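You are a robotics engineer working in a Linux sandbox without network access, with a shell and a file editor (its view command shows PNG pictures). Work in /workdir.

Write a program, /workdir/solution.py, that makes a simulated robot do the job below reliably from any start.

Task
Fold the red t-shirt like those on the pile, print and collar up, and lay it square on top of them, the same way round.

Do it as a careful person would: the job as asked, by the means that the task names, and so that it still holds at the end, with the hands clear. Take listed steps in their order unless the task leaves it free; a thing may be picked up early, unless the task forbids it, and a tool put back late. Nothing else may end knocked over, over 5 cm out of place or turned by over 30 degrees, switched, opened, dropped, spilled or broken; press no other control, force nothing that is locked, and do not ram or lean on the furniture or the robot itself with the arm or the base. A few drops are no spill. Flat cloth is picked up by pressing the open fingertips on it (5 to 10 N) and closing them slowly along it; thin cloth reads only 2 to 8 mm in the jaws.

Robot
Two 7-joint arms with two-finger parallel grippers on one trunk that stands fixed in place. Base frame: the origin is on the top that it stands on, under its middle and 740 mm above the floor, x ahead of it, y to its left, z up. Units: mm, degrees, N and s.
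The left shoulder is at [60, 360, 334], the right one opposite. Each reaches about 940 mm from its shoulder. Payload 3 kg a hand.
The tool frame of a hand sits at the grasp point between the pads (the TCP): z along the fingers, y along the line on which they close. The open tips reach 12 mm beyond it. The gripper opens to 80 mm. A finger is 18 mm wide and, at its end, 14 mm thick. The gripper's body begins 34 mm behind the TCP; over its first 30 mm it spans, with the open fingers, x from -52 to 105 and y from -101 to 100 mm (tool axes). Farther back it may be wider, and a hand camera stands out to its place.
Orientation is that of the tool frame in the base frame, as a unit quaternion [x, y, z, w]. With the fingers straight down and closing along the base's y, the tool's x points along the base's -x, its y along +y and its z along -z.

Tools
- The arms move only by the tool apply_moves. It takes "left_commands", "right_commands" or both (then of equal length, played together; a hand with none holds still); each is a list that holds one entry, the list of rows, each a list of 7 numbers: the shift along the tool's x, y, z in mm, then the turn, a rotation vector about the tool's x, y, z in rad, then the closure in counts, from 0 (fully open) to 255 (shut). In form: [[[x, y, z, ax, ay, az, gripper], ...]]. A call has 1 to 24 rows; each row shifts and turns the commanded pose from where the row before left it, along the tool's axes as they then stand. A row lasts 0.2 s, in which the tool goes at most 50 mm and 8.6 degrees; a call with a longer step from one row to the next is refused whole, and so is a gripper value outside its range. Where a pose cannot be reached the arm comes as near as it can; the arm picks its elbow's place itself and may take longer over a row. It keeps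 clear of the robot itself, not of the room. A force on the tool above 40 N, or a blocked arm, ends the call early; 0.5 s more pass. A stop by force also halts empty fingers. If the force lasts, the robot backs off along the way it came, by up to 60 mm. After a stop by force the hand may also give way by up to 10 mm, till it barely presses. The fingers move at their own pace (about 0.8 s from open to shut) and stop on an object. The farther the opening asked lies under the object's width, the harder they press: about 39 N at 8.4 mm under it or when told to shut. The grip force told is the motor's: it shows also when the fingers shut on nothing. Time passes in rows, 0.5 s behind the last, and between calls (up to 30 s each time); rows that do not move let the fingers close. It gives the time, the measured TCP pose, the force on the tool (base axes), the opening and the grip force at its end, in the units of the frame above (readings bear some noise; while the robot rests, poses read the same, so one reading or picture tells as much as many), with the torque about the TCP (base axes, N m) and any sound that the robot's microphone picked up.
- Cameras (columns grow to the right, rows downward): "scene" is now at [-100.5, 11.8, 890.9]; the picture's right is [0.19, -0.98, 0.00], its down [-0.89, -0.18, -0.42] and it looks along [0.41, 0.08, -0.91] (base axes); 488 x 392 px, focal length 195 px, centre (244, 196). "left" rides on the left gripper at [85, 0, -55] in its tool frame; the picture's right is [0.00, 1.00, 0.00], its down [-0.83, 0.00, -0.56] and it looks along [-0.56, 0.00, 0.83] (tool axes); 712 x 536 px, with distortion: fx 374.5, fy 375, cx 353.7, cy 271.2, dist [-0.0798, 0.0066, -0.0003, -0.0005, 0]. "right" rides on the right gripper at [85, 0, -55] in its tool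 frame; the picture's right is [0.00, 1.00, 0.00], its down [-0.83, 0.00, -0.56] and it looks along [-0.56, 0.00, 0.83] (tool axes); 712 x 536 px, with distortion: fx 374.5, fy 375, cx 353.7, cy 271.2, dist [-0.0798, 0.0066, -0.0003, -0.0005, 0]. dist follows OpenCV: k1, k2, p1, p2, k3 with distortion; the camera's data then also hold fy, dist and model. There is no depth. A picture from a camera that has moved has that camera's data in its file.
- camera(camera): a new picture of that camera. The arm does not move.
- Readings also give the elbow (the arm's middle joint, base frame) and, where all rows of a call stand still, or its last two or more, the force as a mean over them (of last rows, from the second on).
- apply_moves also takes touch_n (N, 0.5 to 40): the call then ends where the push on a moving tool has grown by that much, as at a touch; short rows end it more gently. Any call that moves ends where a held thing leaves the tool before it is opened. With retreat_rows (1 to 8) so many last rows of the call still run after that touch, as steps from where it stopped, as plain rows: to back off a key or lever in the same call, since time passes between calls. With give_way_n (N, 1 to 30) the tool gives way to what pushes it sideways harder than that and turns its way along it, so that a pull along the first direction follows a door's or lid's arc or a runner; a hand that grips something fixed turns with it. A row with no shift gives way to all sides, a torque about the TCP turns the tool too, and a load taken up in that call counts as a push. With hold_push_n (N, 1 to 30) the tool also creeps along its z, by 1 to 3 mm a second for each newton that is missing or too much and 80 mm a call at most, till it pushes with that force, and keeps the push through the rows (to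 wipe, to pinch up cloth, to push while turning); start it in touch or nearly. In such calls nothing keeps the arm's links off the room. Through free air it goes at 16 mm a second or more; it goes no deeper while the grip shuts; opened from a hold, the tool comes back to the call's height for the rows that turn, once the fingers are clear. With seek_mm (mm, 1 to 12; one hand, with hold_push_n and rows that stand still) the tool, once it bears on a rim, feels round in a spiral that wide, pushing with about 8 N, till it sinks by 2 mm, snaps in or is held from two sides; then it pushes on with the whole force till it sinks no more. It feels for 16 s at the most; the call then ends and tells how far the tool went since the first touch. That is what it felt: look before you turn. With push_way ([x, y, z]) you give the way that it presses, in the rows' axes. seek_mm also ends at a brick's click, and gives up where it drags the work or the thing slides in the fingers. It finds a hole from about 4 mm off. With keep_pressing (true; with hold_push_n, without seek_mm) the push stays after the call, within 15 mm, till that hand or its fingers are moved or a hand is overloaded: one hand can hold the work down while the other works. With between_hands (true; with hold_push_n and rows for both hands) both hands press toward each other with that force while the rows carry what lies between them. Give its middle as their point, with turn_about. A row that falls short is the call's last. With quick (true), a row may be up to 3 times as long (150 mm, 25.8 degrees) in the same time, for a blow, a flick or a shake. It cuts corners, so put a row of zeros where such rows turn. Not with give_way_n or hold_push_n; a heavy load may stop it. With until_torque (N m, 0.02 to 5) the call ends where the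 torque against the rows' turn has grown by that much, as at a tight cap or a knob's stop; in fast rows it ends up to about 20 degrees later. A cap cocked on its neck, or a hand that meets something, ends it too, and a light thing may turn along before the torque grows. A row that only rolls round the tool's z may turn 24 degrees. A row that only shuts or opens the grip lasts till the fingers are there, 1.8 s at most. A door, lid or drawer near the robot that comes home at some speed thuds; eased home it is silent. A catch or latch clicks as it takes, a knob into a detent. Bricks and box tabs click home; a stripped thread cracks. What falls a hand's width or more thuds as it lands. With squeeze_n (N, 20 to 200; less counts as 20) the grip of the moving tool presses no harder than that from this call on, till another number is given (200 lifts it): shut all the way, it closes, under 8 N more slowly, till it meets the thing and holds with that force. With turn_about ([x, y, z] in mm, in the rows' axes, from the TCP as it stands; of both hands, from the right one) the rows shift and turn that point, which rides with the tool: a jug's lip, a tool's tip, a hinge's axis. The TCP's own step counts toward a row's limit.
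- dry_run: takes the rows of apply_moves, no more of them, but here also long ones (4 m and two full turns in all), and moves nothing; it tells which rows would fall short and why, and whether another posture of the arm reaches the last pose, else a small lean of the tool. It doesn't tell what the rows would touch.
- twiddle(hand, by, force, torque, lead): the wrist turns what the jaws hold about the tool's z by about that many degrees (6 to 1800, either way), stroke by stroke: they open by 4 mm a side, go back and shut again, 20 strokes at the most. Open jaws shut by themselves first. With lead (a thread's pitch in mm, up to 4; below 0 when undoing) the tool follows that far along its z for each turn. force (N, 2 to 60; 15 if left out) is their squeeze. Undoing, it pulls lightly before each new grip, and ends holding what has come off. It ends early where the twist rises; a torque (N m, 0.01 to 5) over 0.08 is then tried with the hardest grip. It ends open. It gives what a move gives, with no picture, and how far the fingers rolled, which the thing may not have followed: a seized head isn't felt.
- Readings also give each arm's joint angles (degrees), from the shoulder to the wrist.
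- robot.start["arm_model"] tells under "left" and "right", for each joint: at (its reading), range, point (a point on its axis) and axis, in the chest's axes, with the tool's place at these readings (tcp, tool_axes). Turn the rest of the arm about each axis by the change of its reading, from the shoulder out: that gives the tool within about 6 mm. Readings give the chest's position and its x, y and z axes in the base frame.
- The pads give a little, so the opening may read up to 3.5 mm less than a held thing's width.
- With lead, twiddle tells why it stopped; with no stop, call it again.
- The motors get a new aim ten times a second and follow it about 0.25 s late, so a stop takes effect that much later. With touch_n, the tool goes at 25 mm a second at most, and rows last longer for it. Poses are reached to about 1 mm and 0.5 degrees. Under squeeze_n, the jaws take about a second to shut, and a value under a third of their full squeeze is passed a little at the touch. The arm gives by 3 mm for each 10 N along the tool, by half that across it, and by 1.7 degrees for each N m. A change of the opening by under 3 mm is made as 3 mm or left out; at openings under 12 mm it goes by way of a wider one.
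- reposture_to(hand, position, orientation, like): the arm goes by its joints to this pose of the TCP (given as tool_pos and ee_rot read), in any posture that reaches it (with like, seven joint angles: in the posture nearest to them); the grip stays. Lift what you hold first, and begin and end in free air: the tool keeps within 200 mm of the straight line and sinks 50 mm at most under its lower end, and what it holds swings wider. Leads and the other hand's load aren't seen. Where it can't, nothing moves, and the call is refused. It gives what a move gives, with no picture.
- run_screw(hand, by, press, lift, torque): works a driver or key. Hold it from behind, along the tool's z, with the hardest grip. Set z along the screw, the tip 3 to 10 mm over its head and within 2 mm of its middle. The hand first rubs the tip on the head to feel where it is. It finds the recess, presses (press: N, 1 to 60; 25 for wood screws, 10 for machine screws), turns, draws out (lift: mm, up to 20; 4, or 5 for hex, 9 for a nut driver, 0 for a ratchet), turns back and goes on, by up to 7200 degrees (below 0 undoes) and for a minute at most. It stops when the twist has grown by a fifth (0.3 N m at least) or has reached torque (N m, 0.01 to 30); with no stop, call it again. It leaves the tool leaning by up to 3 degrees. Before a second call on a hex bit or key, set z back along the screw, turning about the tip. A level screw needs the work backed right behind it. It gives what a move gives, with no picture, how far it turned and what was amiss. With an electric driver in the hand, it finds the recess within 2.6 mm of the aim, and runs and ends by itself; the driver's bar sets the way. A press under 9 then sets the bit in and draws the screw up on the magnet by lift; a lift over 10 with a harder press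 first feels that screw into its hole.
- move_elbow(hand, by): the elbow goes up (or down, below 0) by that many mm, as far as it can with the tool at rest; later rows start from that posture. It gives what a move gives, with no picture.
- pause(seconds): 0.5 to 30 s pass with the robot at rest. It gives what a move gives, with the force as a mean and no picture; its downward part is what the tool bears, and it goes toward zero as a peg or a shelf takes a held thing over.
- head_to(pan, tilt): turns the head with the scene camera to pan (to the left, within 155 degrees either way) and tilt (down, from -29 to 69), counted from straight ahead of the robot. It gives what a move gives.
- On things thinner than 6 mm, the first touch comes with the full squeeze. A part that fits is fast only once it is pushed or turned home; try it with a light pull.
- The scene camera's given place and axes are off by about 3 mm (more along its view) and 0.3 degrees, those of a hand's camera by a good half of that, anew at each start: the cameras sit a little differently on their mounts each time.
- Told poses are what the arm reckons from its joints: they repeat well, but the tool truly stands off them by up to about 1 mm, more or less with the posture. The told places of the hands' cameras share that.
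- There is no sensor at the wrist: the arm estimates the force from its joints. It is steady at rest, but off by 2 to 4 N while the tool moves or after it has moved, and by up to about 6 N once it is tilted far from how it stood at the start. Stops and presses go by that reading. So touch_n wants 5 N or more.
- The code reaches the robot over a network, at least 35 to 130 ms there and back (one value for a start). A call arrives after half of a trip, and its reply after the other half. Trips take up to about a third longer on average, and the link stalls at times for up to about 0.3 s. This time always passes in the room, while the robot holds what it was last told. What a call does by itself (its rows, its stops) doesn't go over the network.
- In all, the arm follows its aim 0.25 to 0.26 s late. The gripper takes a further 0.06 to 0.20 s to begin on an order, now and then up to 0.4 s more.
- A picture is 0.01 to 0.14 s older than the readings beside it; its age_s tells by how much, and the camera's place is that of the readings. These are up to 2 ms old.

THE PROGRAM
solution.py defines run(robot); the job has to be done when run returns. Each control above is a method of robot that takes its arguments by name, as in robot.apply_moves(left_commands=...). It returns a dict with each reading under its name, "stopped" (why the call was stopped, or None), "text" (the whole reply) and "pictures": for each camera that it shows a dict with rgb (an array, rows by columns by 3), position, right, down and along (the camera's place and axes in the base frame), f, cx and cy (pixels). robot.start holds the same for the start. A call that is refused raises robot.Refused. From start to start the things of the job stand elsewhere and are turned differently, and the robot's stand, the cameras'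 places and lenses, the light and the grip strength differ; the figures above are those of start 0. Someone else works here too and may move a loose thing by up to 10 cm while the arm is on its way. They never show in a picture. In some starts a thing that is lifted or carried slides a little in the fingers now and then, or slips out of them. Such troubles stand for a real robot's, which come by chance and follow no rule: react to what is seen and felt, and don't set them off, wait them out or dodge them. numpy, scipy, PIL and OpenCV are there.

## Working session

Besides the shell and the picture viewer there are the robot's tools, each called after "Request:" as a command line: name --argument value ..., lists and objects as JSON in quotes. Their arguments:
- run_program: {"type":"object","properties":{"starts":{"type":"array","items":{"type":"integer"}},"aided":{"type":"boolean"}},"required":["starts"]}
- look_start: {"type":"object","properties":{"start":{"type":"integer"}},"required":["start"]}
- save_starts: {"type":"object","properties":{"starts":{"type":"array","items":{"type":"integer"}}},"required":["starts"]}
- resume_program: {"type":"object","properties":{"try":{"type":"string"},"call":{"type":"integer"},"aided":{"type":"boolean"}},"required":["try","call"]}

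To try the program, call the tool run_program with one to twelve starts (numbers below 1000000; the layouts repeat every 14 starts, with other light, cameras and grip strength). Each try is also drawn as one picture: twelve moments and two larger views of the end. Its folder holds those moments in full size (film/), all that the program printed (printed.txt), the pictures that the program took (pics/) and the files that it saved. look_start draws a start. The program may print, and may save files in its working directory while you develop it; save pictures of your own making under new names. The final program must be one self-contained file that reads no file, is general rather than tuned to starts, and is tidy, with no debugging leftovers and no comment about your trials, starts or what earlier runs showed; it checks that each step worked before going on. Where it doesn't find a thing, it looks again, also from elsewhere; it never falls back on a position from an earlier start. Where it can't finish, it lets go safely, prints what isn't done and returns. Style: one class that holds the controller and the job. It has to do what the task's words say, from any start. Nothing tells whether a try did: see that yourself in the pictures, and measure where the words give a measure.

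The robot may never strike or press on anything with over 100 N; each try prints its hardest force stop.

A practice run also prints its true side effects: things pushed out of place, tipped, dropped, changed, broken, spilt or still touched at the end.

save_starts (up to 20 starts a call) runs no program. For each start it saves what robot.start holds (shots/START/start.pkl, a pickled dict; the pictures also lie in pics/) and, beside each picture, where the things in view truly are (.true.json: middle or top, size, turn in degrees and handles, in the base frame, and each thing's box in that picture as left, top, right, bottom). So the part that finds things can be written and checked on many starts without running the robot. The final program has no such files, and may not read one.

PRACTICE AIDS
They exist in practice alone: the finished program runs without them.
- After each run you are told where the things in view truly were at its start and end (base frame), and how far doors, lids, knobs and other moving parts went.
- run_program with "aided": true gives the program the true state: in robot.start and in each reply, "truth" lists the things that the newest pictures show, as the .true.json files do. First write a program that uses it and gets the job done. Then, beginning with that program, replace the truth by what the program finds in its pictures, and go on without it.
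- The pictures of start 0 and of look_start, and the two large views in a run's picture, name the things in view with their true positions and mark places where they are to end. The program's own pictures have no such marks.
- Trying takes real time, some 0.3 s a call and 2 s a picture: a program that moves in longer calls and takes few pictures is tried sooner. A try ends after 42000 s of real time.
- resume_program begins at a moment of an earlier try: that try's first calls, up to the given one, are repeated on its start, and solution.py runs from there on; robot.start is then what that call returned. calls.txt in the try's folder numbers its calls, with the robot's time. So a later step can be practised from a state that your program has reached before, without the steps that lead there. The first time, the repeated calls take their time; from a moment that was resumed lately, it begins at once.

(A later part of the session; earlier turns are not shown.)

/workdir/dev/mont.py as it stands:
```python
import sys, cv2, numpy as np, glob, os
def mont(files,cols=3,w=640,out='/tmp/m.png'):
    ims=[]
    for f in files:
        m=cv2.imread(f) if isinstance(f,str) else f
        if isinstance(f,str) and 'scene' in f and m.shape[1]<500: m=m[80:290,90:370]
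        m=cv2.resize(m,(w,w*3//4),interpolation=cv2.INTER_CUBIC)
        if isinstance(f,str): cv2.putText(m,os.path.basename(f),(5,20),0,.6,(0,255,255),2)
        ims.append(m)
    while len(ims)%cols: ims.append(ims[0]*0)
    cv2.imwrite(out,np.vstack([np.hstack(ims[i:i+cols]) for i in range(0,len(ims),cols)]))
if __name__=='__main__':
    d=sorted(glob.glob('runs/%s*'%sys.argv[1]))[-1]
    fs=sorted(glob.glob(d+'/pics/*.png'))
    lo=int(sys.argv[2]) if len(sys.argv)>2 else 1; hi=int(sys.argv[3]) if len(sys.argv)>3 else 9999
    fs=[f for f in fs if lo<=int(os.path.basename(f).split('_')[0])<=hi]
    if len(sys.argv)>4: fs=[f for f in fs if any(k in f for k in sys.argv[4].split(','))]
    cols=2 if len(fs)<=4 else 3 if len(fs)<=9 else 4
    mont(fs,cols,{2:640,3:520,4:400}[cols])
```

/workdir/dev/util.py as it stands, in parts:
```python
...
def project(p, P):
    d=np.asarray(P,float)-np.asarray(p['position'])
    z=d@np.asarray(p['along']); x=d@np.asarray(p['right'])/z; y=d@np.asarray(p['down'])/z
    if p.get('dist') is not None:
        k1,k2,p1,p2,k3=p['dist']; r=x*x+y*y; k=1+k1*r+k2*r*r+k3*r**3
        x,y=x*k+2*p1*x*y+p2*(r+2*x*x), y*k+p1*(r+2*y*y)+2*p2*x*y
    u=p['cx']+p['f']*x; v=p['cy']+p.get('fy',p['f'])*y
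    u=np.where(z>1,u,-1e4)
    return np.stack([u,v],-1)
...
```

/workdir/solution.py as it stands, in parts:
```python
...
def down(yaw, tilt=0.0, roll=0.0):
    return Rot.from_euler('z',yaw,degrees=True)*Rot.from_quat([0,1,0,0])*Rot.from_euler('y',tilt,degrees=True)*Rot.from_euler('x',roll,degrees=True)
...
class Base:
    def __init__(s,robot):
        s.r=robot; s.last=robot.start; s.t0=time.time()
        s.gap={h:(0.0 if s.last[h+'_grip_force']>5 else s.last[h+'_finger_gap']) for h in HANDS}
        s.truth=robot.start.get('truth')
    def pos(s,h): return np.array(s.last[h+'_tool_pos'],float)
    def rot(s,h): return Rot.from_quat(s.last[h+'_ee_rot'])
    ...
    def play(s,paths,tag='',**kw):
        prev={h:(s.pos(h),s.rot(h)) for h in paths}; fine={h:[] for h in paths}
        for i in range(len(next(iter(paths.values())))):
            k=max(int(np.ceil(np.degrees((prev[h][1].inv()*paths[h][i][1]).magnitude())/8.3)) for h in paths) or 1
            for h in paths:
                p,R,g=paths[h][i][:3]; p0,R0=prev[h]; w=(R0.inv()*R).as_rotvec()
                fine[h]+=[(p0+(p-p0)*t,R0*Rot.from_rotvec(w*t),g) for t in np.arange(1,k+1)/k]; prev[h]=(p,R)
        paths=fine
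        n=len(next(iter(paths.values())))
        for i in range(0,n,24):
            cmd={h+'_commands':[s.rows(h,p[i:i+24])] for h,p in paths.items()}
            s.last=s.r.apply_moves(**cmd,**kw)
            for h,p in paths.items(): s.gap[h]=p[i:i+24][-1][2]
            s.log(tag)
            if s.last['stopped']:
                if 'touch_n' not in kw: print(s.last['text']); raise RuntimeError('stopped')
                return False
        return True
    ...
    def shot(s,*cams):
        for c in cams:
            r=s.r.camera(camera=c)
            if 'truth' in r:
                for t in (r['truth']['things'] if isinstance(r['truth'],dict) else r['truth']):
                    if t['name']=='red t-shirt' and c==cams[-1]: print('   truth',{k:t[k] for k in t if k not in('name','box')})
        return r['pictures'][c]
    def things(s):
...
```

View /tmp/m.png

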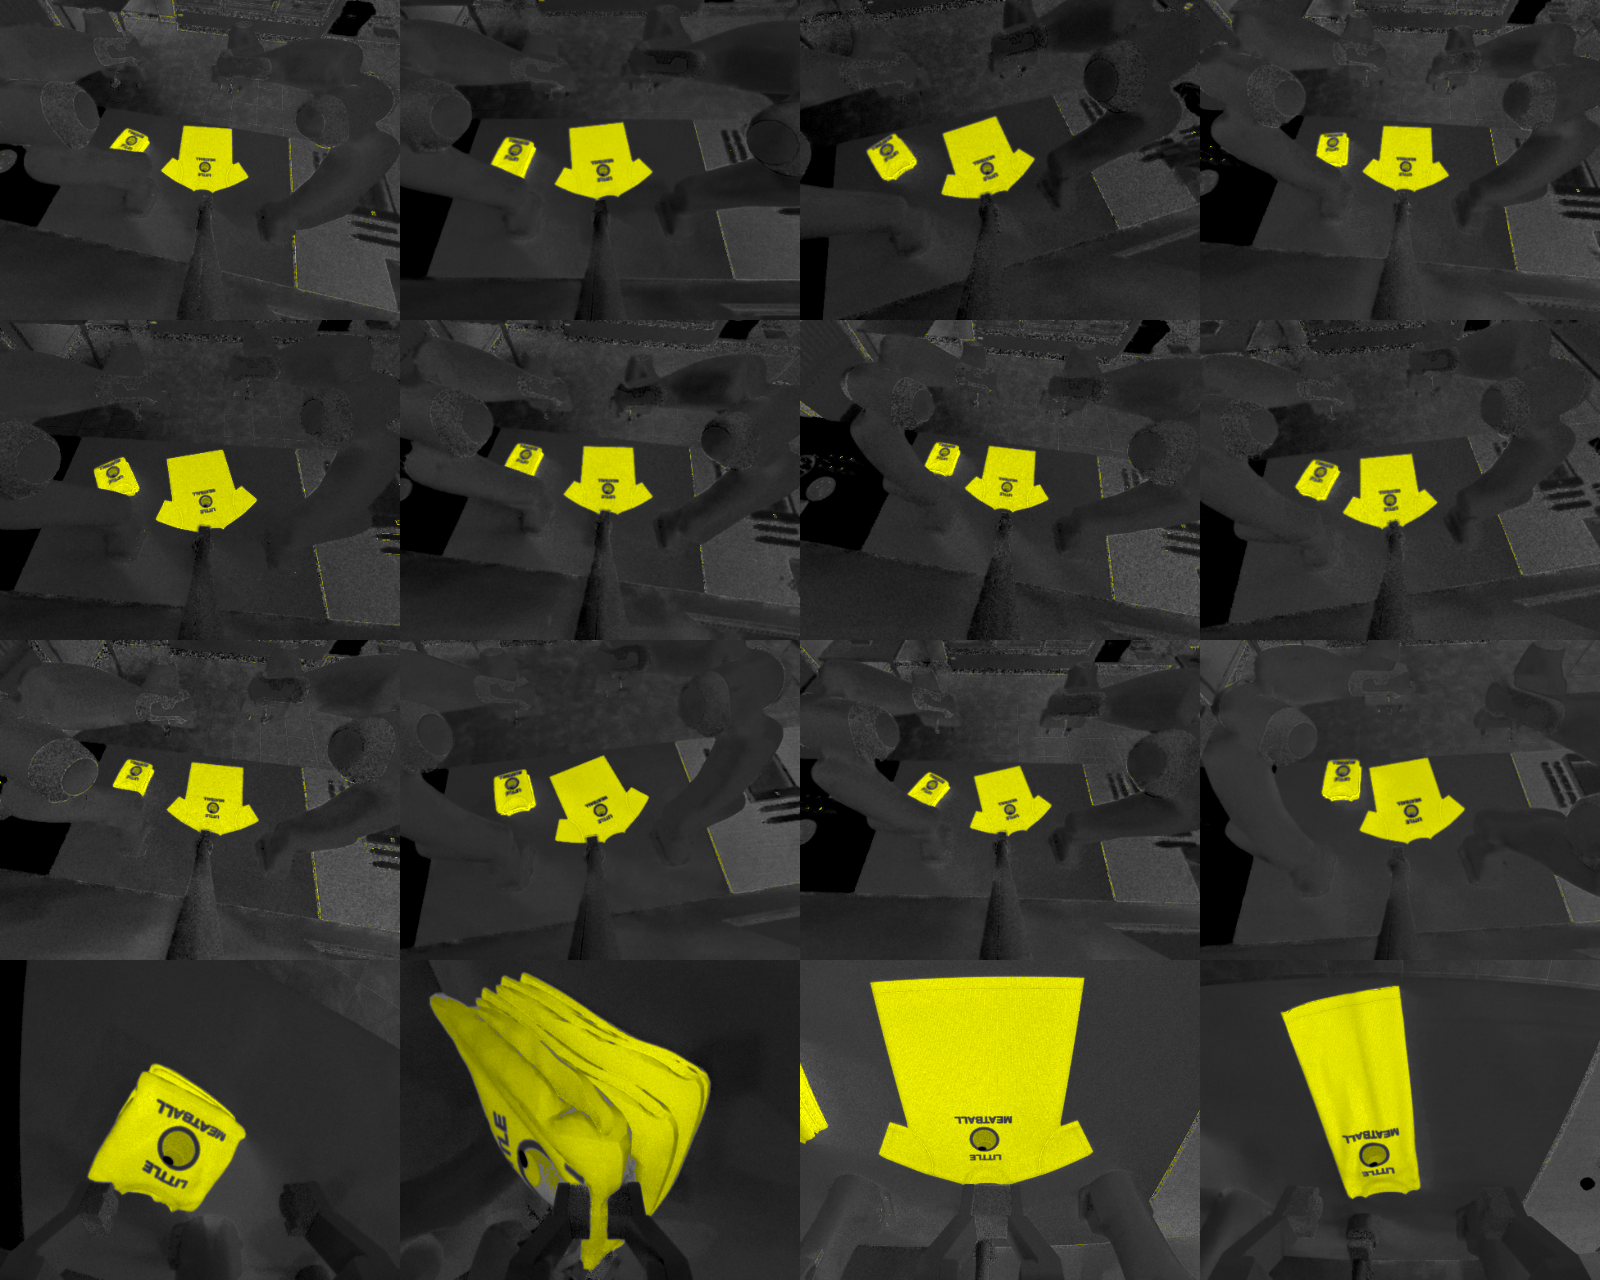

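```bash
cd /workdir && cat > dev/main.py <<'E'
"""Folds a red t-shirt like those on a pile and lays it square on top of them.

The shirt stays print up throughout. Both hands pinch it on a fold line, lift it till the
part beyond the line hangs free and lower it on a slant, so that this part lands underneath.
That is done for the right side, for the left side and, onto the pile, for the lower half.

A frame is (x, y, yaw in degrees) on the table; its first axis runs from collar to hem and its
second to the left of that. A pose is (position, rotation) of a hand. Lengths are in mm.
"""
import cv2
import numpy as np
from scipy import ndimage
from scipy.optimize import least_squares
from scipy.spatial import cKDTree
from scipy.spatial.transform import Rotation

# The robot
HANDS = ("left", "right")
SIDE = {"left": 1, "right": -1}
SHOULDER = {hand: np.array([60.0, 360.0 * SIDE[hand], 334.0]) for hand in HANDS}
CAMERA = np.array([85.0, 0.0, -55.0])   # place of a hand's camera in the tool frame
GAZE = 25                               # degrees from the fingers to the middle of its free view
FINGER_LINE = 0.26                      # the fingers show below this line (in focal lengths)
TIPS = 12                               # the fingertips reach this far beyond the TCP
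UP = np.array([0.0, 0.0, 1.0])

# Where both arms can work without coming near the trunk or each other's base
NEAREST_X = 162
RIGHTMOST_Y = -170
LEAST_DRAG = 35

# Maps of the table
CELL = 1.5
MAP_CORNER = np.array([-100.0, -600.0])
MAP = MAP_CORNER + CELL * np.moveaxis(np.indices((600, 970), dtype=np.float32), 0, -1)
RED = 0.18


def axes(yaw):
    """The two level axes of a frame, as rows."""
    cos, sin = np.cos(np.radians(yaw)), np.sin(np.radians(yaw))
    return np.array([[cos, sin], [-sin, cos]])


def to_base(frame, points):
    return np.asarray(points) @ axes(frame[2]) + frame[:2]


def to_frame(frame, points):
    return (np.asarray(points) - frame[:2]) @ axes(frame[2]).T


def spot(frame, along, across, height):
    return np.append(to_base(frame, [along, across]), height)


def wrap(angle):
    return (angle + 180) % 360 - 180


def fingers_down(yaw, tilt=0.0, roll=0.0):
    """At yaw 0 the camera is on the robot's side; tilt swings the fingers toward the camera."""
    return Rotation.from_euler("ZYX", [yaw, 180 + tilt, roll], degrees=True)


class ShirtFolder:
    def __init__(self, robot):
        self.robot = robot
        self.state = robot.start
        self.gap = {hand: self.state[hand + "_finger_gap"] for hand in HANDS}
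        self.shirt = None       # frame at the middle of the hem
        self.outline = None     # of the flat shirt, in its frame
        self.design = None      # map of the print, and its middle in the shirt's frame
        self.design_at = None
        self.pile = None        # frame at the middle of the pile's top
        self.pile_size = None
        self.pile_top = None

    # ------------------------------------------------------------------ moving

    def pose(self, hand):
        return (np.array(self.state[hand + "_tool_pos"], float),
                Rotation.from_quat(self.state[hand + "_ee_rot"]))

    def rows(self, hand, poses):
        closure = float(np.clip(255 * (1 - self.gap[hand] / 80), 0, 255))
        rows = []
        for (place, turn), (next_place, next_turn) in zip([self.pose(hand)] + poses, poses):
            shift = turn.inv().apply(next_place - place)
            rows.append(shift.tolist() + (turn.inv() * next_turn).as_rotvec().tolist() + [closure])
        return rows

    def plan(self, stops, step, least_rows=1):
        """Cuts the straight ways through the stops, each {hand: pose}, into poses a row apart."""
        here = {hand: self.pose(hand) for hand in stops[0]}
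        way = []
        for stop in stops:
            shift = {hand: np.asarray(stop[hand][0]) - here[hand][0] for hand in stop}
            turn = {hand: (here[hand][1].inv() * stop[hand][1]).as_rotvec() for hand in stop}
            count = max(max(np.linalg.norm(shift[hand]) / step,
                            np.linalg.norm(turn[hand]) / np.radians(8.3)) for hand in stop)
            count = max(least_rows, int(np.ceil(count)))
            way += [{hand: (here[hand][0] + shift[hand] * part,
                            here[hand][1] * Rotation.from_rotvec(turn[hand] * part))
                     for hand in stop} for part in np.arange(1, count + 1) / count]
            here = way[-1]
        return way

    def travel(self, *stops, step=48, least_rows=1, **options):
        way = self.plan(stops, step, least_rows)
        for first in range(0, len(way), 24):
            part = way[first:first + 24]
            commands = {hand + "_commands": [self.rows(hand, [poses[hand] for poses in part])]
                        for hand in part[0]}
            self.state = self.robot.apply_moves(**commands, **options)
            self.trace(part)
            if self.state["stopped"]:
                raise RuntimeError(f"a move was stopped ({self.state['stopped']})")

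    def trace(self, part):
        pass

    def shifted(self, shift, hands=HANDS):
        return {hand: (self.pose(hand)[0] + shift, self.pose(hand)[1]) for hand in hands}

    def set_gap(self, gap):
        self.gap = {hand: gap for hand in HANDS}

    def press_on(self, poses, gap):
        """Comes down on the cloth just under the poses and presses the open fingertips on it."""
        self.set_gap(gap)
        self.travel({hand: (place + 50 * UP, turn) for hand, (place, turn) in poses.items()})
        self.travel(poses, step=17)
        self.travel(poses, least_rows=3, hold_push_n=7)

    def pinch(self, poses, gap, shift=0.0):
        self.press_on(poses, gap)
        self.set_gap(0)
        self.travel(self.shifted(shift), least_rows=5, hold_push_n=7)
        self.travel(self.shifted(0.0))
        self.check_hold()

    def check_hold(self):
        for hand in HANDS:
            if self.state[hand + "_finger_gap"] < 1.0:
                raise RuntimeError(f"the {hand} hand holds no cloth")

    def let_go(self, gap=32):
        self.set_gap(gap)
        self.travel(self.shifted(0.0))

    # ------------------------------------------------------------------ seeing

    def picture(self, camera):
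        return dict(self.robot.camera(camera=camera)["pictures"][camera], camera=camera)

    @staticmethod
    def redness(picture, points, height):
        """How red the picture is at these places of a level plane; NaN where it doesn't show them."""
        red, green, blue = np.moveaxis(np.asarray(picture["rgb"], np.float32), -1, 0)
        score = (red - green - 1.5 * np.maximum(green - blue, 0)) / (red + green + 20)
        camera_axes = np.array([picture["right"], picture["down"], picture["along"]]).T
        seen = points @ camera_axes[:2] + (height * UP - picture["position"]) @ camera_axes
        depth = np.maximum(seen[..., 2], 1.0)
        x, y = np.clip(seen[..., 0] / depth, -3, 3), np.clip(seen[..., 1] / depth, -3, 3)
        if picture.get("dist") is not None:
            k1, k2, p1, p2, k3 = picture["dist"]
            r2 = x * x + y * y
            gain = 1 + r2 * (k1 + r2 * (k2 + r2 * k3))
            x, y = (x * gain + 2 * p1 * x * y + p2 * (r2 + 2 * x * x),
                    y * gain + p1 * (r2 + 2 * y * y) + 2 * p2 * x * y)
        column = picture["cx"] + picture["f"] * x
        row = picture["cy"] + picture.get("fy", picture["f"]) * y
        values = cv2.remap(score, column.astype(np.float32), row.astype(np.float32),
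                           cv2.INTER_LINEAR, borderValue=np.nan)
        if picture["camera"] in HANDS:
            values[y > FINGER_LINE] = np.nan
        return values

    @staticmethod
    def patches(redness):
        """The red patches on a map of the table, the largest first."""
        red = redness > RED
        solid = ndimage.binary_fill_holes(ndimage.binary_closing(red, iterations=2))
        labels, count = ndimage.label(ndimage.binary_opening(solid, iterations=3))
        areas = np.bincount(labels.ravel()) * CELL ** 2
        unseen = ndimage.binary_dilation(np.isnan(redness), iterations=2)
        found = []
        for label in range(1, count + 1):
            if areas[label] > 3000:
                mask = labels == label
                found.append({"area": areas[label],
                              "centre": MAP[mask].mean(0),
                              "outline": MAP[mask & ~ndimage.binary_erosion(mask)],
                              "print": MAP[ndimage.binary_erosion(mask, iterations=2) & ~red],
                              "whole": not (mask & unseen).any()})
        return sorted(found, key=lambda patch: -patch["area"])

    def patch_near(self, redness, place):
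        found = [patch for patch in self.patches(redness)
                 if np.linalg.norm(patch["centre"] - place) < 220]
        return min(found, key=lambda patch: np.linalg.norm(patch["centre"] - place), default=None)

    @staticmethod
    def view_pose(target, yaw, slant, distance):
        """Pose of a hand whose camera has the target in the middle of its free view."""
        turn = fingers_down(yaw, GAZE - slant)
        gaze = np.array([-np.sin(np.radians(GAZE)), 0, np.cos(np.radians(GAZE))])
        return target - turn.apply(distance * gaze + CAMERA), turn

    def find_things(self):
        """Finds roughly where the shirt and the pile are, with the head's camera."""
        for head in (None, (15, 65), (45, 60), (-20, 60)):
            if head:
                self.state = self.robot.head_to(pan=head[0], tilt=head[1])
            picture = self.picture("scene")
            found = self.patches(self.redness(picture, MAP, 0))
            if len(found) >= 2:
                self.shirt = np.append(found[0]["centre"] + [230, 0], 0)
                eye = picture["position"]
                self.pile_top = 60
                self.pile = np.append(found[1]["centre"]
                                      + (eye[:2] - found[1]["centre"]) * self.pile_top / eye[2], 0)
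                return
        raise RuntimeError("the shirt and the pile were not both found")

    def over_shirt(self, y):
        return self.view_pose(np.array([385, y, 0]), 180, GAZE, 520)

    def over_pile(self, aside, distance=380):
        x, y = self.pile[:2] - SHOULDER["left"][:2]
        frame = np.append(self.pile[:2], np.degrees(np.arctan2(y, x)))
        return self.view_pose(spot(frame, 0, aside, self.pile_top), frame[2], 0, distance)

    def see_shirt(self, height, left=None):
        """Looks at the shirt on the table from beyond its hem, till all of it is in the picture."""
        middle = to_base(self.shirt, [-230, 0])
        for _ in range(4):
            aside = (np.array([430, max(middle[1] + 300, 200), 260]), fingers_down(-180))
            self.travel({"left": left or aside, "right": self.over_shirt(middle[1])})
            picture = self.picture("right")
            patch = self.patch_near(self.redness(picture, MAP, height), middle)
            if patch and patch["whole"]:
                return picture, patch
            if patch:
                middle = patch["centre"]
        raise RuntimeError("the shirt could not be seen whole")

    def measure_shirt(self, left=None):
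        """Takes the flat shirt's frame from its symmetry, and notes its outline and its print."""
        picture, patch = self.see_shirt(3, left)
        outline, tree = patch["outline"], cKDTree(patch["outline"])

        def frame_of(guess):
            return np.append(patch["centre"] + guess[1] * axes(guess[0])[1], guess[0])

        def asymmetry(guess):
            frame = frame_of(guess)
            return tree.query(to_base(frame, to_frame(frame, outline[::3]) * [1, -1]))[0]

        yaw = min(range(-90, 90, 3), key=lambda yaw: asymmetry([yaw, 0]).mean())
        frame = frame_of(least_squares(asymmetry, [yaw + 0.5, 0.5], loss="cauchy", f_scale=3).x)
        along, across = to_frame(frame, outline).T
        if along[np.abs(across).argmax()] > 0 or abs(frame[2]) > 60:
            raise RuntimeError("the shirt doesn't lie with its collar toward the robot")
        hem = np.median(along[(along > 0) & (np.abs(across) < 120)])
        self.shirt = np.append(to_base(frame, [hem, 0]), frame[2])
        self.outline = to_frame(self.shirt, outline)
        if len(patch["print"]) < 100:
            raise RuntimeError("the shirt doesn't lie print up")
        low, high = np.percentile(to_frame(self.shirt, patch["print"]), [1, 99], axis=0)
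        self.design_at = (low + high) / 2
        cells = self.design_at + self.lattice(high - low + 6)
        self.design = np.clip(self.redness(picture, to_base(self.shirt, cells), 3), 0, 2 * RED)

    @staticmethod
    def lattice(size):
        shape = np.round(np.asarray(size) / CELL).astype(int)
        return CELL * (np.moveaxis(np.indices(shape), 0, -1) - (shape - 1) / 2)

    def find_print(self, picture, near, height, yaws):
        """The frame at the middle of the print that lies near a place, and how well it matches."""
        cells = self.lattice(CELL * np.array(self.design.shape) + 200)
        margin = (np.array(cells.shape[:2]) - self.design.shape) / 2

        def match(yaw):
            frame = np.append(near, yaw)
            seen = np.nan_to_num(self.redness(picture, to_base(frame, cells), height))
            scores = cv2.matchTemplate(ndimage.gaussian_laplace(np.clip(seen, 0, 2 * RED), 2),
                                       ndimage.gaussian_laplace(self.design, 2),
                                       cv2.TM_CCOEFF_NORMED)
            best = np.unravel_index(scores.argmax(), scores.shape)
            return scores[best], np.append(to_base(frame, CELL * (best - margin)), wrap(yaw))

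        yaw = max(yaws, key=lambda yaw: match(yaw)[0])
        return max(map(match, yaw + np.arange(-3, 3.1, 0.5)), key=lambda found: found[0])

    def measure_pile(self):
        """Looks down on the pile from two sides for its height, size, place and way round."""
        for attempt in range(4):
            pictures = []
            for aside in (-70, 70):
                self.travel({"left": self.over_pile(aside)})
                picture = self.picture("left")
                patch = self.patch_near(self.redness(picture, MAP, self.pile_top), self.pile[:2])
                if patch is None:
                    raise RuntimeError("the pile was not found")
                self.pile[:2] = patch["centre"]
                if not patch["whole"]:
                    break
                pictures.append(picture)
            else:
                break
        else:
            raise RuntimeError("the pile could not be seen whole")
        middle = self.pile[:2] + self.lattice([110, 110])
        self.pile_top = max(range(5, 160), key=lambda height: np.corrcoef(
            [np.nan_to_num(self.redness(picture, middle, height)).ravel() for picture in pictures])[0, 1])
        rim = np.minimum(*[self.redness(picture, MAP, self.pile_top - 8) for picture in pictures])
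        patch = self.patch_near(rim, self.pile[:2])
        score, design = self.find_print(pictures[1], patch["centre"], self.pile_top, range(0, 360, 6))
        self.note(score=score, design=design)
        self.pile, self.pile_size = self.rectangle(patch["outline"], design[2])

    def note(self, **values):
        pass

    @staticmethod
    def rectangle(outline, about_yaw):
        """Frame and size of the smallest rectangle round an outline, turned about this way."""
        yaw = min(about_yaw + np.arange(-12, 12, 0.25),
                  key=lambda yaw: np.ptp(outline @ axes(yaw).T, axis=0).prod())
        turned = outline @ axes(yaw).T
        return np.append((turned.min(0) + turned.max(0)) / 2 @ axes(yaw), yaw), np.ptp(turned, axis=0)

    def locate_shirt(self, height, flat_part):
        """Finds the shirt's frame anew from that part of its outline which still lies flat."""
        picture, patch = self.see_shirt(height)
        score, design = self.find_print(picture, np.median(patch["print"], axis=0), 6, range(-42, 43, 6))
        guess = np.append(to_base(design, -self.design_at), design[2])
        tree, points = cKDTree(patch["outline"]), self.outline[flat_part]
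        fit = least_squares(lambda frame: tree.query(to_base(frame, points))[0], guess,
                            loss="cauchy", f_scale=3)
        self.shirt = fit.x
        self.note(score=score, guess=guess, fit=fit.x, res=np.percentile(fit.fun, [50, 90, 100]))
        return to_frame(self.shirt, patch["outline"])

    # ------------------------------------------------------------------ the job

    def fold_line(self, side):
        """Where the hands pinch for a side fold: across the shirt, and along it for each hand."""
        across = side * (self.pile_size[1] / 2 - 2)
        shoulder = self.outline[np.abs(np.abs(self.outline[:, 1]) - abs(across)) < 3, 0].min()
        return across, {"left": shoulder + 20, "right": -25}

    def straighten(self):
        """Slides the flat shirt under the fingertips to where both hands can reach its fold lines."""
        across, along = self.fold_line(-1)
        y = max(to_base(self.shirt, [-230, 0])[1], RIGHTMOST_Y + LEAST_DRAG - across)
        goal = np.array([NEAREST_X - along["left"], y, 0])
        if np.abs(to_base(goal, self.outline) - to_base(self.shirt, self.outline)).max() < 12:
            return False

        def hands_on(frame, height):
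            return {hand: (spot(frame, place, 0, height), fingers_down(frame[2] + 180))
                    for hand, place in (("left", -310), ("right", -50))}

        self.press_on(hands_on(self.shirt, TIPS + 7), 80)
        height = np.mean([self.pose(hand)[0][2] for hand in HANDS])
        self.travel(*[hands_on(frame, height) for frame in np.linspace(self.shirt, goal, 4)[1:]],
                    step=10, hold_push_n=7)
        self.shirt = goal
        self.travel(self.shifted(70 * UP), step=25)
        return True

    def fold_side(self, side):
        across, along = self.fold_line(side)
        line = np.append(to_base(self.shirt, [0, across]), self.shirt[2])
        sleeve = np.abs(self.outline[:, 1]).max() - abs(across)

        def hands_at(frame, outward, height, roll=0):
            return {hand: (spot(frame, along[hand], side * outward, height),
                           fingers_down(frame[2] + 180, 0, -side * roll)) for hand in HANDS}

        if side < 0:
            goal = np.array([NEAREST_X - along["left"], RIGHTMOST_Y, 0])
        else:
            goal = line
        self.pinch(hands_at(line, 0, TIPS + 7), 40, np.append(-side * 18 * axes(line[2])[1], 0))
        top = sleeve + 22
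        self.travel(hands_at(line, -75, 90), hands_at(goal, -top + 5, top), step=20)
        self.check_hold()
        self.travel(hands_at(goal, -90, 90, 5), hands_at(goal, -30, 34, 15), hands_at(goal, -3, 24, 15), step=20)
        self.check_hold()
        self.let_go()
        self.travel(hands_at(goal, 0, 80), step=30)
        self.shirt = np.append(to_base(goal, [0, -across]), goal[2])

    def run(self):
        self.find_things()
        self.measure_shirt(self.over_pile(-70))
        self.measure_pile()
        self.note(shirt=self.shirt, pile=self.pile, size=self.pile_size, top=self.pile_top,
                  lo=self.outline.min(0), hi=self.outline.max(0), at=self.design_at)
        self.measure_shirt()
        self.note(shirt=self.shirt)
        if self.straighten():
            self.locate_shirt(3, self.outline[:, 1] > -1000)
        self.fold_side(-1)
        self.locate_shirt(3, self.outline[:, 1] > 60)
        self.fold_side(1)
        self.see_shirt(8)


def run(robot):
    ShirtFolder(robot).run()
E
cat > dev/hooks.py <<'E'


import time as _time, pickle as _pickle
np.set_printoptions(precision=1, suppress=True, linewidth=250)
_t0=_time.time()
def _trace(s,part):
    l=s.state; import sys
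    f=sys._getframe(2); who=f.f_code.co_name+':'+str(f.f_lineno)
    out=[]
    for h in part[-1]:
        p,R=s.pose(h); e=p-part[-1][h][0]; a=np.degrees((R.inv()*part[-1][h][1]).magnitude())
        out.append(f"{h[0]}: {p.round().astype(int).tolist()}"+(f" OFF{e.round().astype(int).tolist()},{a:.0f}" if np.linalg.norm(e)>3.5 or a>2 else '')+f" F{np.round(l[h+'_ft_force']).astype(int).tolist()} g{l[h+'_finger_gap']} j{np.round(l[h+'_joint angles']).astype(int).tolist()} ex{l[h+'_elbow'][0]:.0f} |")
    print(f"[{l['time']:.1f} {_time.time()-_t0:.0f}s] {who}",*[o.replace(', ',',') for o in out],l['stopped'] or '')
    if l['stopped'] or 'sound' in l['text']: print(l['text'][:900])
ShirtFolder.trace=_trace
def _note(s,**v): print('  NOTE',*[f"{k}={np.round(x,2) if not isinstance(x,(str,dict,type(None))) else x}" for k,x in v.items()])
ShirtFolder.note=_note
def _picture(s,camera):
    r=s.robot.camera(camera=camera)
    t=r.get('truth') or []
    if isinstance(t,dict): t=t['things']
    seen=set()
    for x in t:
        if x['name'] in seen: continue
        seen.add(x['name'])
        if 'shirt' in x['name']: print('   truth',camera,str({k:(np.round(x[k]).astype(int).tolist() if k not in('name','lies_open') else x[k]) for k in x if k not in('box','size','tilt','foot_top_z')}).replace(', ',','))
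    _pickle.dump({k:v for k,v in vars(s).items() if k not in('robot','state')},open(f"state_{r['time']:.0f}.pkl",'wb'))
    return dict(r['pictures'][camera],camera=camera)
ShirtFolder.picture=_picture
E
cat dev/main.py dev/hooks.py > solution.py; python3 -c "
import sys; sys.path.insert(0,'dev')
import main,base
print((main.fingers_down(30,10,20).inv()*base.down(30,10,20)).magnitude())"
```

```text
1.322150653702227e-16
```

```bash
cd /workdir && python3 - <<'E'
s=open('dev/main.py').read()
a=s.index('    def plan(self'); b=s.index('    def travel(self')
s=s[:a]+'''    def plan(self, stops, step, least_rows=1):
        """Cuts the straight ways through the stops, each {hand: pose}, into poses a row apart."""
        way = [{hand: self.pose(hand) for hand in stops[0]}]
        for stop in stops:
            legs, count = {}, least_rows
            for hand, (goal, goal_turn) in stop.items():
                place, turn = way[-1][hand]
                (yaw, lean), (goal_yaw, goal_lean) = split_turn(hand, turn), split_turn(hand, goal_turn)
                swing = (lean.inv() * goal_lean).as_rotvec()
                legs[hand] = place, goal - place, yaw, goal_yaw - yaw, lean, swing
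                angle = np.hypot(goal_yaw - yaw, np.degrees(np.linalg.norm(swing)))
                count = int(np.ceil(max(count, np.linalg.norm(goal - place) / step, angle / 7.8)))
            for part in np.arange(1, count + 1) / count:
                way.append({hand: (place + part * shift,
                                   about_up(yaw + part * spin) * lean * Rotation.from_rotvec(part * swing))
                            for hand, (place, shift, yaw, spin, lean, swing) in legs.items()})
        return way[1:]

'''+s[b:]
s=s.replace('''class ShirtFolder:''','''def about_up(yaw):
    return Rotation.from_euler("z", yaw, degrees=True)


def split_turn(hand, turn):
    """A hand's rotation as a yaw, counted within its wrist's range, and the lean that is left."""
    _, _, z, w = (turn * fingers_down(0).inv()).as_quat()
    yaw = wrap(2 * np.degrees(np.arctan2(z, w)) + 90 * SIDE[hand]) - 90 * SIDE[hand]
    return yaw, about_up(-yaw) * turn


class ShirtFolder:''')
open('dev/main.py','w').write(s)
E
cat dev/main.py dev/hooks.py > solution.py
```

```text
(no output)
```

Request:
run_program --starts '[9,5]' --aided true

```text
start 9: the program crashed; ended at 0 s after 1 calls; force stops 0; side effects: none; picture: runs/013_start9/film.png
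truly, at the start (base frame, mm): red t-shirt middle [276.0, -40.0, 2.0], its own corners (two of the hem, then the upper outer ends) [[548.0, -128.0, 2.0], [446.0, 189.0, 2.0], [92.0, 166.0, 2.0], [244.0, -315.0, 3.0]], the middle of its top edge [83.0, -102.0, 2.0], 100% lying open; folded red t-shirt middle [364.0, 357.0, 52.0], turned 99.0 degrees; folded red t-shirt middle [358.0, 358.0, 31.0], turned 100.0 degrees; folded red t-shirt middle [353.0, 351.0, 10.0], turned 97.0 degrees
truly, at the end (base frame, mm): red t-shirt middle [276.0, -40.0, 2.0], its own corners (two of the hem, then the upper outer ends) [[548.0, -128.0, 2.0], [446.0, 189.0, 2.0], [92.0, 166.0, 2.0], [244.0, -315.0, 3.0]], the middle of its top edge [83.0, -102.0, 2.0], 100% lying open; folded red t-shirt middle [364.0, 357.0, 52.0], turned 99.0 degrees; folded red t-shirt middle [358.0, 358.0, 31.0], turned 100.0 degrees; folded red t-shirt middle [353.0, 351.0, 10.0], turned 97.0 degrees
   truth scene {'name': 'red t-shirt','centre': [276,-40,2],'corners': [[548,-128,2],[446,189,2],[92,166,2],[244,-315,3]],'top_z': 10,'own_corners': [[548,-128,2],[446,189,2],[92,166,2],[244,-315,3]],'lies_open': 1.0,'neck': [83,-102,2]}
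   truth scene {'name': 'folded red t-shirt','centre': [364,357,52],'yaw': 99}
Traceback (most recent call last):
  File "solution.py", line 429, in run
    ShirtFolder(robot).run()
    ~~~~~~~~~~~~~~~~~~~~~~^^
  File "solution.py", line 413, in run
    self.find_things()
    ~~~~~~~~~~~~~~~~^^
  File "solution.py", line 229, in find_things
    picture = self.picture("scene")
  File "solution.py", line 456, in _picture
    _pickle.dump({k:v for k,v in vars(s).items() if k not in('robot','state')},open(f"state_{r['time']:.0f}.pkl",'wb'))
                                                                                             ~^^^^^^^^
KeyError: 'time'

start 5: the program crashed; ended at 0 s after 1 calls; force stops 0; side effects: none; picture: runs/013_start5/film.png
truly, at the start (base frame, mm): red t-shirt middle [286.0, 2.0, 2.0], its own corners (two of the hem, then the upper outer ends) [[533.0, -141.0, 2.0], [500.0, 191.0, 2.0], [147.0, 242.0, 3.0], [196.0, -260.0, 3.0]], the middle of its top edge [84.0, -17.0, 2.0], 100% lying open; folded red t-shirt middle [324.0, 521.0, 52.0], turned 82.0 degrees; folded red t-shirt middle [322.0, 533.0, 31.0], turned 83.0 degrees; folded red t-shirt middle [316.0, 530.0, 10.0], turned 81.0 degrees
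truly, at the end (base frame, mm): red t-shirt middle [286.0, 2.0, 2.0], its own corners (two of the hem, then the upper outer ends) [[533.0, -141.0, 2.0], [500.0, 191.0, 2.0], [147.0, 242.0, 3.0], [196.0, -260.0, 3.0]], the middle of its top edge [84.0, -17.0, 2.0], 100% lying open; folded red t-shirt middle [324.0, 521.0, 52.0], turned 82.0 degrees; folded red t-shirt middle [322.0, 533.0, 31.0], turned 83.0 degrees; folded red t-shirt middle [316.0, 530.0, 10.0], turned 81.0 degrees
   truth scene {'name': 'red t-shirt','centre': [286,2,2],'corners': [[533,-141,2],[500,191,2],[147,242,3],[196,-260,3]],'top_z': 9,'own_corners': [[533,-141,2],[500,191,2],[147,242,3],[196,-260,3]],'lies_open': 1.0,'neck': [84,-17,2]}
   truth scene {'name': 'folded red t-shirt','centre': [324,521,52],'yaw': 82}
Traceback (most recent call last):
  File "solution.py", line 429, in run
    ShirtFolder(robot).run()
    ~~~~~~~~~~~~~~~~~~~~~~^^
  File "solution.py", line 413, in run
    self.find_things()
    ~~~~~~~~~~~~~~~~^^
  File "solution.py", line 229, in find_things
    picture = self.picture("scene")
  File "solution.py", line 456, in _picture
    _pickle.dump({k:v for k,v in vars(s).items() if k not in('robot','state')},open(f"state_{r['time']:.0f}.pkl",'wb'))
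                                                                                             ~^^^^^^^^
KeyError: 'time'
```

```bash
cd /workdir && sed -i "s/state_{r\['time'\]/state_{s.state['time']/" dev/hooks.py && cat dev/main.py dev/hooks.py > solution.py
```

```text
(no output)
```

Request:
run_program --starts '[9,5]' --aided true

```text
start 9: the program crashed; ended at 9 s after 9 calls; force stops 0; side effects: none; picture: runs/014_start9/film.png
truly, at the start (base frame, mm): red t-shirt middle [276.0, -40.0, 2.0], its own corners (two of the hem, then the upper outer ends) [[548.0, -128.0, 2.0], [446.0, 189.0, 2.0], [92.0, 166.0, 2.0], [244.0, -315.0, 3.0]], the middle of its top edge [83.0, -102.0, 2.0], 100% lying open; folded red t-shirt middle [364.0, 357.0, 52.0], turned 99.0 degrees; folded red t-shirt middle [358.0, 358.0, 31.0], turned 100.0 degrees; folded red t-shirt middle [353.0, 351.0, 10.0], turned 97.0 degrees
truly, at the end (base frame, mm): red t-shirt middle [276.0, -40.0, 2.0], its own corners (two of the hem, then the upper outer ends) [[548.0, -128.0, 2.0], [446.0, 189.0, 2.0], [92.0, 166.0, 2.0], [244.0, -315.0, 3.0]], the middle of its top edge [83.0, -102.0, 2.0], 100% lying open; folded red t-shirt middle [364.0, 357.0, 52.0], turned 99.0 degrees; folded red t-shirt middle [358.0, 358.0, 31.0], turned 100.0 degrees; folded red t-shirt middle [353.0, 351.0, 10.0], turned 97.0 degrees
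29 | 
   truth right {'name': 'red t-shirt','centre': [276,-40,2],'corners': [[548,-128,2],[446,189,2],[92,166,2],[244,-315,3]],'top_z': 10,'own_corners': [[548,-128,2],[446,189,2],[92,166,2],[244,-315,3]],'lies_open': 1.0,'neck': [83,-102,2]}
   truth right {'name': 'folded red t-shirt','centre': [364,357,52],'yaw': 99}
[6.6 5s] see_shirt:253 l: [389,281,354] F[-1,0,2] g79.9 j[7,-22,4,136,5,91,8] ex19 | r: [520,-38,416] F[-2,0,-2] g79.9 j[15,0,20,106,0,74,-145] ex127 | 
   truth right {'name': 'red t-shirt','centre': [276,-40,2],'corners': [[548,-128,2],[446,189,2],[92,166,2],[244,-315,3]],'top_z': 10,'own_corners': [[548,-128,2],[446,189,2],[92,166,2],[244,-315,3]],'lies_open': 1.0,'neck': [83,-102,2]}
   truth right {'name': 'folded red t-shirt','centre': [364,357,52],'yaw': 99}
[7.6 6s] see_shirt:253 l: [390,281,354] F[0,0,2] g79.9 j[7,-21,4,135,5,91,8] ex21 | r: [520,-39,417] F[-2,1,-2] g79.9 j[15,0,20,106,0,74,-145] ex126 | 
   truth right {'name': 'red t-shirt','centre': [276,-40,2],'corners': [[548,-128,2],[446,189,2],[92,166,2],[244,-315,3]],'top_z': 10,'own_corners': [[548,-128,2],[446,189,2],[92,166,2],[244,-315,3]],'lies_open': 1.0,'neck': [83,-102,2]}
   truth right {'name': 'folded red t-shirt','centre': [364,357,52],'yaw': 99}
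[8.6 7s] see_shirt:253 l: [390,281,355] F[-1,1,1] g79.9 j[7,-22,4,135,5,91,8] ex19 | r: [520,-39,416] F[-2,0,-2] g79.9 j[15,0,20,106,0,74,-145] ex126 | 
   truth right {'name': 'red t-shirt','centre': [276,-40,2],'corners': [[548,-128,2],[446,189,2],[92,166,2],[244,-315,3]],'top_z': 10,'own_corners': [[548,-128,2],[446,189,2],[92,166,2],[244,-315,3]],'lies_open': 1.0,'neck': [83,-102,2]}
   truth right {'name': 'folded red t-shirt','centre': [364,357,52],'yaw': 99}
Traceback (most recent call last):
  File "solution.py", line 429, in run
    ShirtFolder(robot).run()
    ~~~~~~~~~~~~~~~~~~~~~~^^
  File "solution.py", line 414, in run
    self.measure_shirt(self.over_pile(-70))
    ~~~~~~~~~~~~~~~~~~^^^^^^^^^^^^^^^^^^^^^
  File "solution.py", line 264, in measure_shirt
    picture, patch = self.see_shirt(3, left)
                     ~~~~~~~~~~~~~~^^^^^^^^^
  File "solution.py", line 260, in see_shirt
    raise RuntimeError("the shirt could not be seen whole")
RuntimeError: the shirt could not be seen whole

start 5: the program ran to its end; ended at 67 s after 45 calls; force stops 0; side effects: none; picture: runs/014_start5/film.png
truly, at the start (base frame, mm): red t-shirt middle [286.0, 2.0, 2.0], its own corners (two of the hem, then the upper outer ends) [[533.0, -141.0, 2.0], [500.0, 191.0, 2.0], [147.0, 242.0, 3.0], [196.0, -260.0, 3.0]], the middle of its top edge [84.0, -17.0, 2.0], 100% lying open; folded red t-shirt middle [324.0, 521.0, 52.0], turned 82.0 degrees; folded red t-shirt middle [322.0, 533.0, 31.0], turned 83.0 degrees; folded red t-shirt middle [316.0, 530.0, 10.0], turned 81.0 degrees
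truly, at the end (base frame, mm): red t-shirt middle [333.0, -79.0, 7.0], its own corners (two of the hem, then the upper outer ends) [[563.0, -84.0, 2.0], [559.0, -48.0, 1.0], [215.0, -134.0, 5.0], [220.0, -18.0, 1.0]], the middle of its top edge [135.0, -90.0, 2.0], 51% lying open; folded red t-shirt middle [324.0, 521.0, 52.0], turned 82.0 degrees; folded red t-shirt middle [322.0, 533.0, 31.0], turned 83.0 degrees; folded red t-shirt middle [316.0, 530.0, 10.0], turned 81.0 degrees
5,26,-162] ex233 | 
[48.3 183s] see_shirt:253 l: [431,218,261] F[0,0,0] g31.7 j[41,-22,-20,152,-10,49,-152] ex44 | r: [520,-81,417] F[1,-1,-1] g31.5 j[33,-4,-1,111,0,73,-148] ex110 | 
   truth right {'name': 'red t-shirt','centre': [332,-62,4],'corners': [[564,-177,14],[561,76,2],[214,158,3],[139,-174,14]],'top_z': 20,'own_corners': [[562,-116,2],[561,76,2],[214,158,3],[221,-40,1]],'lies_open': 0.8,'neck': [131,-96,2]}
   truth right {'name': 'folded red t-shirt','centre': [324,521,52],'yaw': 82}
  NOTE score=0.8999999761581421 guess=[565.5 -91.5   0. ] fit=[565.2 -89.2   0.5] res=[0.7 1.1 2.1]
[51.2 185s] press_on:145 l: [159,-1,66] OFF[-1,2,-3],0 F[2,1,1] g39.7 j[66,9,8,160,-6,12,-100] ex104 | r: [539,2,69] F[1,-2,0] g39.5 j[40,32,-2,116,3,32,-146] ex246 | 
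[52.5 189s] press_on:146 l: [160,-4,20] F[0,0,2] g39.7 j[70,20,2,157,-12,4,-96] ex121 | r: [540,0,20] F[1,0,-1] g39.5 j[39,39,-2,114,2,28,-145] ex266 | 
[53.7 198s] press_on:147 l: [160,-3,16] F[0,-1,1] g39.7 j[70,20,2,157,-12,3,-96] ex122 | r: [540,0,15] OFF[1,0,-4],0 F[-1,-3,9] g39.5 j[39,39,-2,114,2,27,-145] ex267 | 
[55.3 216s] pinch:152 l: [160,-21,15] F[0,2,3] g3.6 j[71,22,2,154,-12,4,-95] ex121 | r: [540,-17,15] F[0,1,7] g3.4 j[37,38,-1,116,2,25,-146] ex268 | 
[56.1 227s] pinch:153 l: [160,-21,15] F[1,0,3] g3.6 j[71,22,2,154,-12,4,-95] ex121 | r: [540,-17,15] F[1,0,6] g3.0 j[37,38,-1,116,2,25,-146] ex268 | 
[59.2 255s] fold_side:404 l: [161,-188,188] F[2,1,0] g3.6 j[65,13,14,125,-4,42,-97] ex104 | r: [541,-185,187] F[1,0,0] g3.0 j[24,6,-4,134,0,40,-161] ex170 | 
[62.6 285s] fold_side:406 l: [160,-6,23] F[2,-1,0] g3.4 j[65,23,5,163,-8,-20,-102] ex138 | r: [540,-2,24] F[0,-1,1] g3.0 j[46,41,-7,107,-11,42,-132] ex255 | 
[63.8 294s] let_go:163 l: [160,-6,23] F[2,-1,0] g31.5 j[65,23,5,163,-8,-20,-102] ex138 | r: [540,-3,24] F[1,-1,1] g31.9 j[45,41,-7,106,-10,43,-132] ex256 | 
[64.8 299s] fold_side:409 l: [160,-2,80] F[1,1,0] g31.5 j[59,6,14,160,-7,14,-100] ex102 | r: [539,0,80] F[1,0,1] g31.9 j[36,31,1,116,-2,33,-142] ex248 | 
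[67.1 300s] see_shirt:253 l: [431,209,258] F[1,1,1] g31.5 j[36,-20,-15,151,-6,49,-153] ex44 | r: [522,-92,416] F[1,-1,0] g31.9 j[28,-5,2,112,0,73,-150] ex107 | 
   truth right {'name': 'red t-shirt','centre': [333,-79,7],'corners': [[567,-156,12],[561,9,14],[141,-9,25],[142,-169,11]],'top_z': 25,'own_corners': [[563,-84,2],[559,-48,1],[215,-134,5],[220,-18,1]],'lies_open': 0.51,'neck': [135,-90,2]}
   truth right {'name': 'folded red t-shirt','centre': [324,521,52],'yaw': 82}
```

```bash
cd /workdir && grep -v "folded" runs/014_start5/printed.txt | cut -c1-210 | head -34; python3 - <<'E'
import sys,glob; sys.path.insert(0,'dev')
from mont import *
mont(sorted(glob.glob('runs/014_start5/pics/*.png'))[-8:]+sorted(glob.glob('runs/014_start9/pics/*.png'))[-1:],3,520)
E
```

```text
   truth scene {'name': 'red t-shirt','centre': [286,2,2],'corners': [[533,-141,2],[500,191,2],[147,242,3],[196,-260,3]],'top_z': 9,'own_corners': [[533,-141,2],[500,191,2],[147,242,3],[196,-260,3]],'lies_open'
[5.6 3s] see_shirt:253 l: [402,470,354] F[3,0,1] g80.0 j[-11,-18,-8,132,2,90,10] ex38 | r: [520,6,416] F[0,-1,-1] g80.0 j[39,4,-1,101,0,75,-142] ex143 | 
   truth right {'name': 'red t-shirt','centre': [286,2,2],'corners': [[533,-141,2],[500,191,2],[147,242,3],[196,-260,3]],'top_z': 9,'own_corners': [[533,-141,2],[500,191,2],[147,242,3],[196,-260,3]],'lies_open'
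[6.6 5s] see_shirt:253 l: [404,470,354] F[2,0,0] g80.0 j[-11,-18,-8,132,2,90,10] ex40 | r: [520,4,416] F[1,0,0] g80.0 j[39,5,-1,100,0,76,-142] ex144 | 
   truth right {'name': 'red t-shirt','centre': [286,2,2],'corners': [[533,-141,2],[500,191,2],[147,242,3],[196,-260,3]],'top_z': 9,'own_corners': [[533,-141,2],[500,191,2],[147,242,3],[196,-260,3]],'lies_open'
[7.5 6s] measure_pile:316 l: [403,470,355] F[2,0,1] g80.0 j[-11,-18,-8,132,2,90,10] ex38 | 
   truth left {'name': 'red t-shirt','centre': [286,2,2],'corners': [[533,-141,2],[500,191,2],[147,242,3],[196,-260,3]],'top_z': 9,'own_corners': [[533,-141,2],[500,191,2],[147,242,3],[196,-260,3]],'lies_open':
[9.2 8s] measure_pile:316 l: [336,606,354] F[3,-1,1] g80.0 j[-19,-17,-19,130,-8,91,-4] ex34 | 
   truth left {'name': 'red t-shirt','centre': [286,2,2],'corners': [[533,-141,2],[500,191,2],[147,242,3],[196,-260,3]],'top_z': 9,'own_corners': [[533,-141,2],[500,191,2],[147,242,3],[196,-260,3]],'lies_open':
  NOTE score=0.7699999809265137 design=[357.8 509.9  -7. ]
  NOTE shirt=[519.1  24.6   5.3] pile=[322.4 521.2  -6.5] size=[223.  182.9] top=54 lo=[-445.2 -257.5] hi=[  0.8 256.3] at=[-294.2   -2.6]
[15.5 13s] see_shirt:253 l: [418,347,273] F[1,1,0] g80.0 j[30,-35,-28,158,-23,52,-130] ex-24 | r: [520,4,416] F[2,0,0] g80.0 j[39,4,-1,101,0,75,-142] ex143 | 
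[16.9 14s] see_shirt:253 l: [429,303,261] F[2,1,1] g80.0 j[42,-30,-34,155,-21,52,-156] ex18 | r: [519,4,416] F[2,0,-1] g80.0 j[39,4,-1,101,0,75,-142] ex142 | 
   truth right {'name': 'red t-shirt','centre': [286,2,2],'corners': [[533,-141,2],[500,191,2],[147,242,3],[196,-260,3]],'top_z': 9,'own_corners': [[533,-141,2],[500,191,2],[147,242,3],[196,-260,3]],'lies_open'
[17.8 15s] see_shirt:253 l: [430,304,259] F[2,2,2] g80.0 j[42,-30,-34,155,-21,52,-155] ex19 | r: [520,4,416] F[2,0,-1] g80.0 j[39,4,-1,101,0,75,-142] ex143 | 
   truth right {'name': 'red t-shirt','centre': [286,2,2],'corners': [[533,-141,2],[500,191,2],[147,242,3],[196,-260,3]],'top_z': 9,'own_corners': [[533,-141,2],[500,191,2],[147,242,3],[196,-260,3]],'lies_open'
[18.8 16s] see_shirt:253 l: [430,305,261] F[1,2,1] g80.0 j[42,-30,-34,155,-21,52,-156] ex19 | r: [519,5,416] F[1,0,-1] g80.0 j[39,5,-1,100,0,76,-142] ex144 | 
   truth right {'name': 'red t-shirt','centre': [286,2,2],'corners': [[533,-141,2],[500,191,2],[147,242,3],[196,-260,3]],'top_z': 9,'own_corners': [[533,-141,2],[500,191,2],[147,242,3],[196,-260,3]],'lies_open'
  NOTE shirt=[519.   25.3   5.4]
[21.5 19s] press_on:145 l: [210,-4,70] F[0,1,0] g80.0 j[73,10,-5,156,4,14,-110] ex106 | r: [471,21,70] F[0,0,0] g80.0 j[44,27,-2,125,2,28,-144] ex217 | 
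[22.9 22s] press_on:146 l: [210,-5,19] F[2,1,0] g80.0 j[72,21,-2,154,9,5,-114] ex122 | r: [469,21,19] F[0,-1,0] g80.0 j[44,34,-1,123,2,23,-143] ex238 | 
[24.1 30s] press_on:147 l: [210,-4,15] OFF[0,-1,-4],0 F[3,0,4] g80.0 j[71,22,-2,154,9,5,-114] ex124 | r: [469,22,15] OFF[0,1,-4],0 F[-2,-2,7] g80.0 j[44,35,-1,123,1,22,-144] ex240 | 
[25.9 47s] straighten:383 l: [257,4,15] F[-1,-1,5] g80.0 j[64,22,-2,152,4,6,-122] ex149 | r: [517,4,15] F[-2,1,7] g80.0 j[40,38,-1,117,2,26,-143] ex259 | 
[27.0 53s] straighten:386 l: [257,5,83] F[2,0,0] g80.0 j[65,9,-4,155,1,16,-120] ex119 | r: [517,3,82] F[1,-1,1] g80.0 j[39,29,-1,119,1,32,-142] ex234 | 
[29.4 55s] see_shirt:253 l: [431,303,259] F[1,0,2] g80.0 j[38,-28,-30,155,-17,51,-158] ex19 | r: [519,3,417] F[1,-1,-1] g80.0 j[40,4,-2,101,0,75,-142] ex142 | 
   truth right {'name': 'red t-shirt','centre': [333,3,2],'corners': [[565,-163,2],[564,170,2],[217,254,2],[218,-249,3]],'top_z': 8,'own_corners': [[565,-163,2],[564,170,2],[217,254,2],[218,-249,3]],'lies_open'
  NOTE score=0.949999988079071 guess=[570.    2.   -0.5] fit=[567.    4.3  -0.1] res=[0.7 1.3 2.6]
[32.5 58s] press_on:145 l: [163,-84,68] F[2,1,2] g40.1 j[73,17,4,145,-3,19,-100] ex105 | r: [542,-86,67] F[1,0,1] g40.1 j[34,27,-4,126,4,28,-153] ex244 | 
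[33.7 60s] press_on:146 l: [162,-85,19] F[0,-1,1] g40.1 j[75,25,2,143,-3,12,-101] ex112 | r: [542,-85,20] F[2,-1,2] g40.1 j[32,34,-2,124,4,22,-153] ex268 | 
[34.8 69s] press_on:147 l: [162,-84,15] OFF[0,0,-4],0 F[0,0,2] g40.1 j[75,26,2,143,-3,11,-101] ex113 | r: [542,-85,16] F[2,0,2] g40.1 j[33,34,-3,124,4,22,-152] ex269 | 
[36.4 95s] pinch:152 l: [162,-68,15] F[0,0,7] g3.6 j[75,25,1,146,-4,9,-101] ex113 | r: [542,-67,15] F[2,-2,5] g3.6 j[34,36,-2,122,3,23,-151] ex269 | 
[37.2 104s] pinch:153 l: [162,-68,15] F[0,0,8] g3.6 j[75,25,1,146,-4,9,-101] ex113 | r: [542,-67,15] F[2,-2,5] g3.6 j[34,36,-2,122,3,23,-151] ex269 | 
[40.0 127s] fold_side:404 l: [161,17,186] OFF[-1,2,-4],0 F[2,2,1] g3.6 j[70,-18,4,163,2,35,-108] ex48 | r: [541,15,188] F[1,-1,-1] g3.4 j[40,21,-3,113,1,46,-142] ex206 | 
[43.4 159s] fold_side:406 l: [161,-168,24] F[2,0,1] g3.6 j[75,35,4,117,-7,43,-95] ex117 | r: [543,-166,23] F[0,-2,0] g3.4 j[6,31,16,132,28,14,-188] ex288 | 
```

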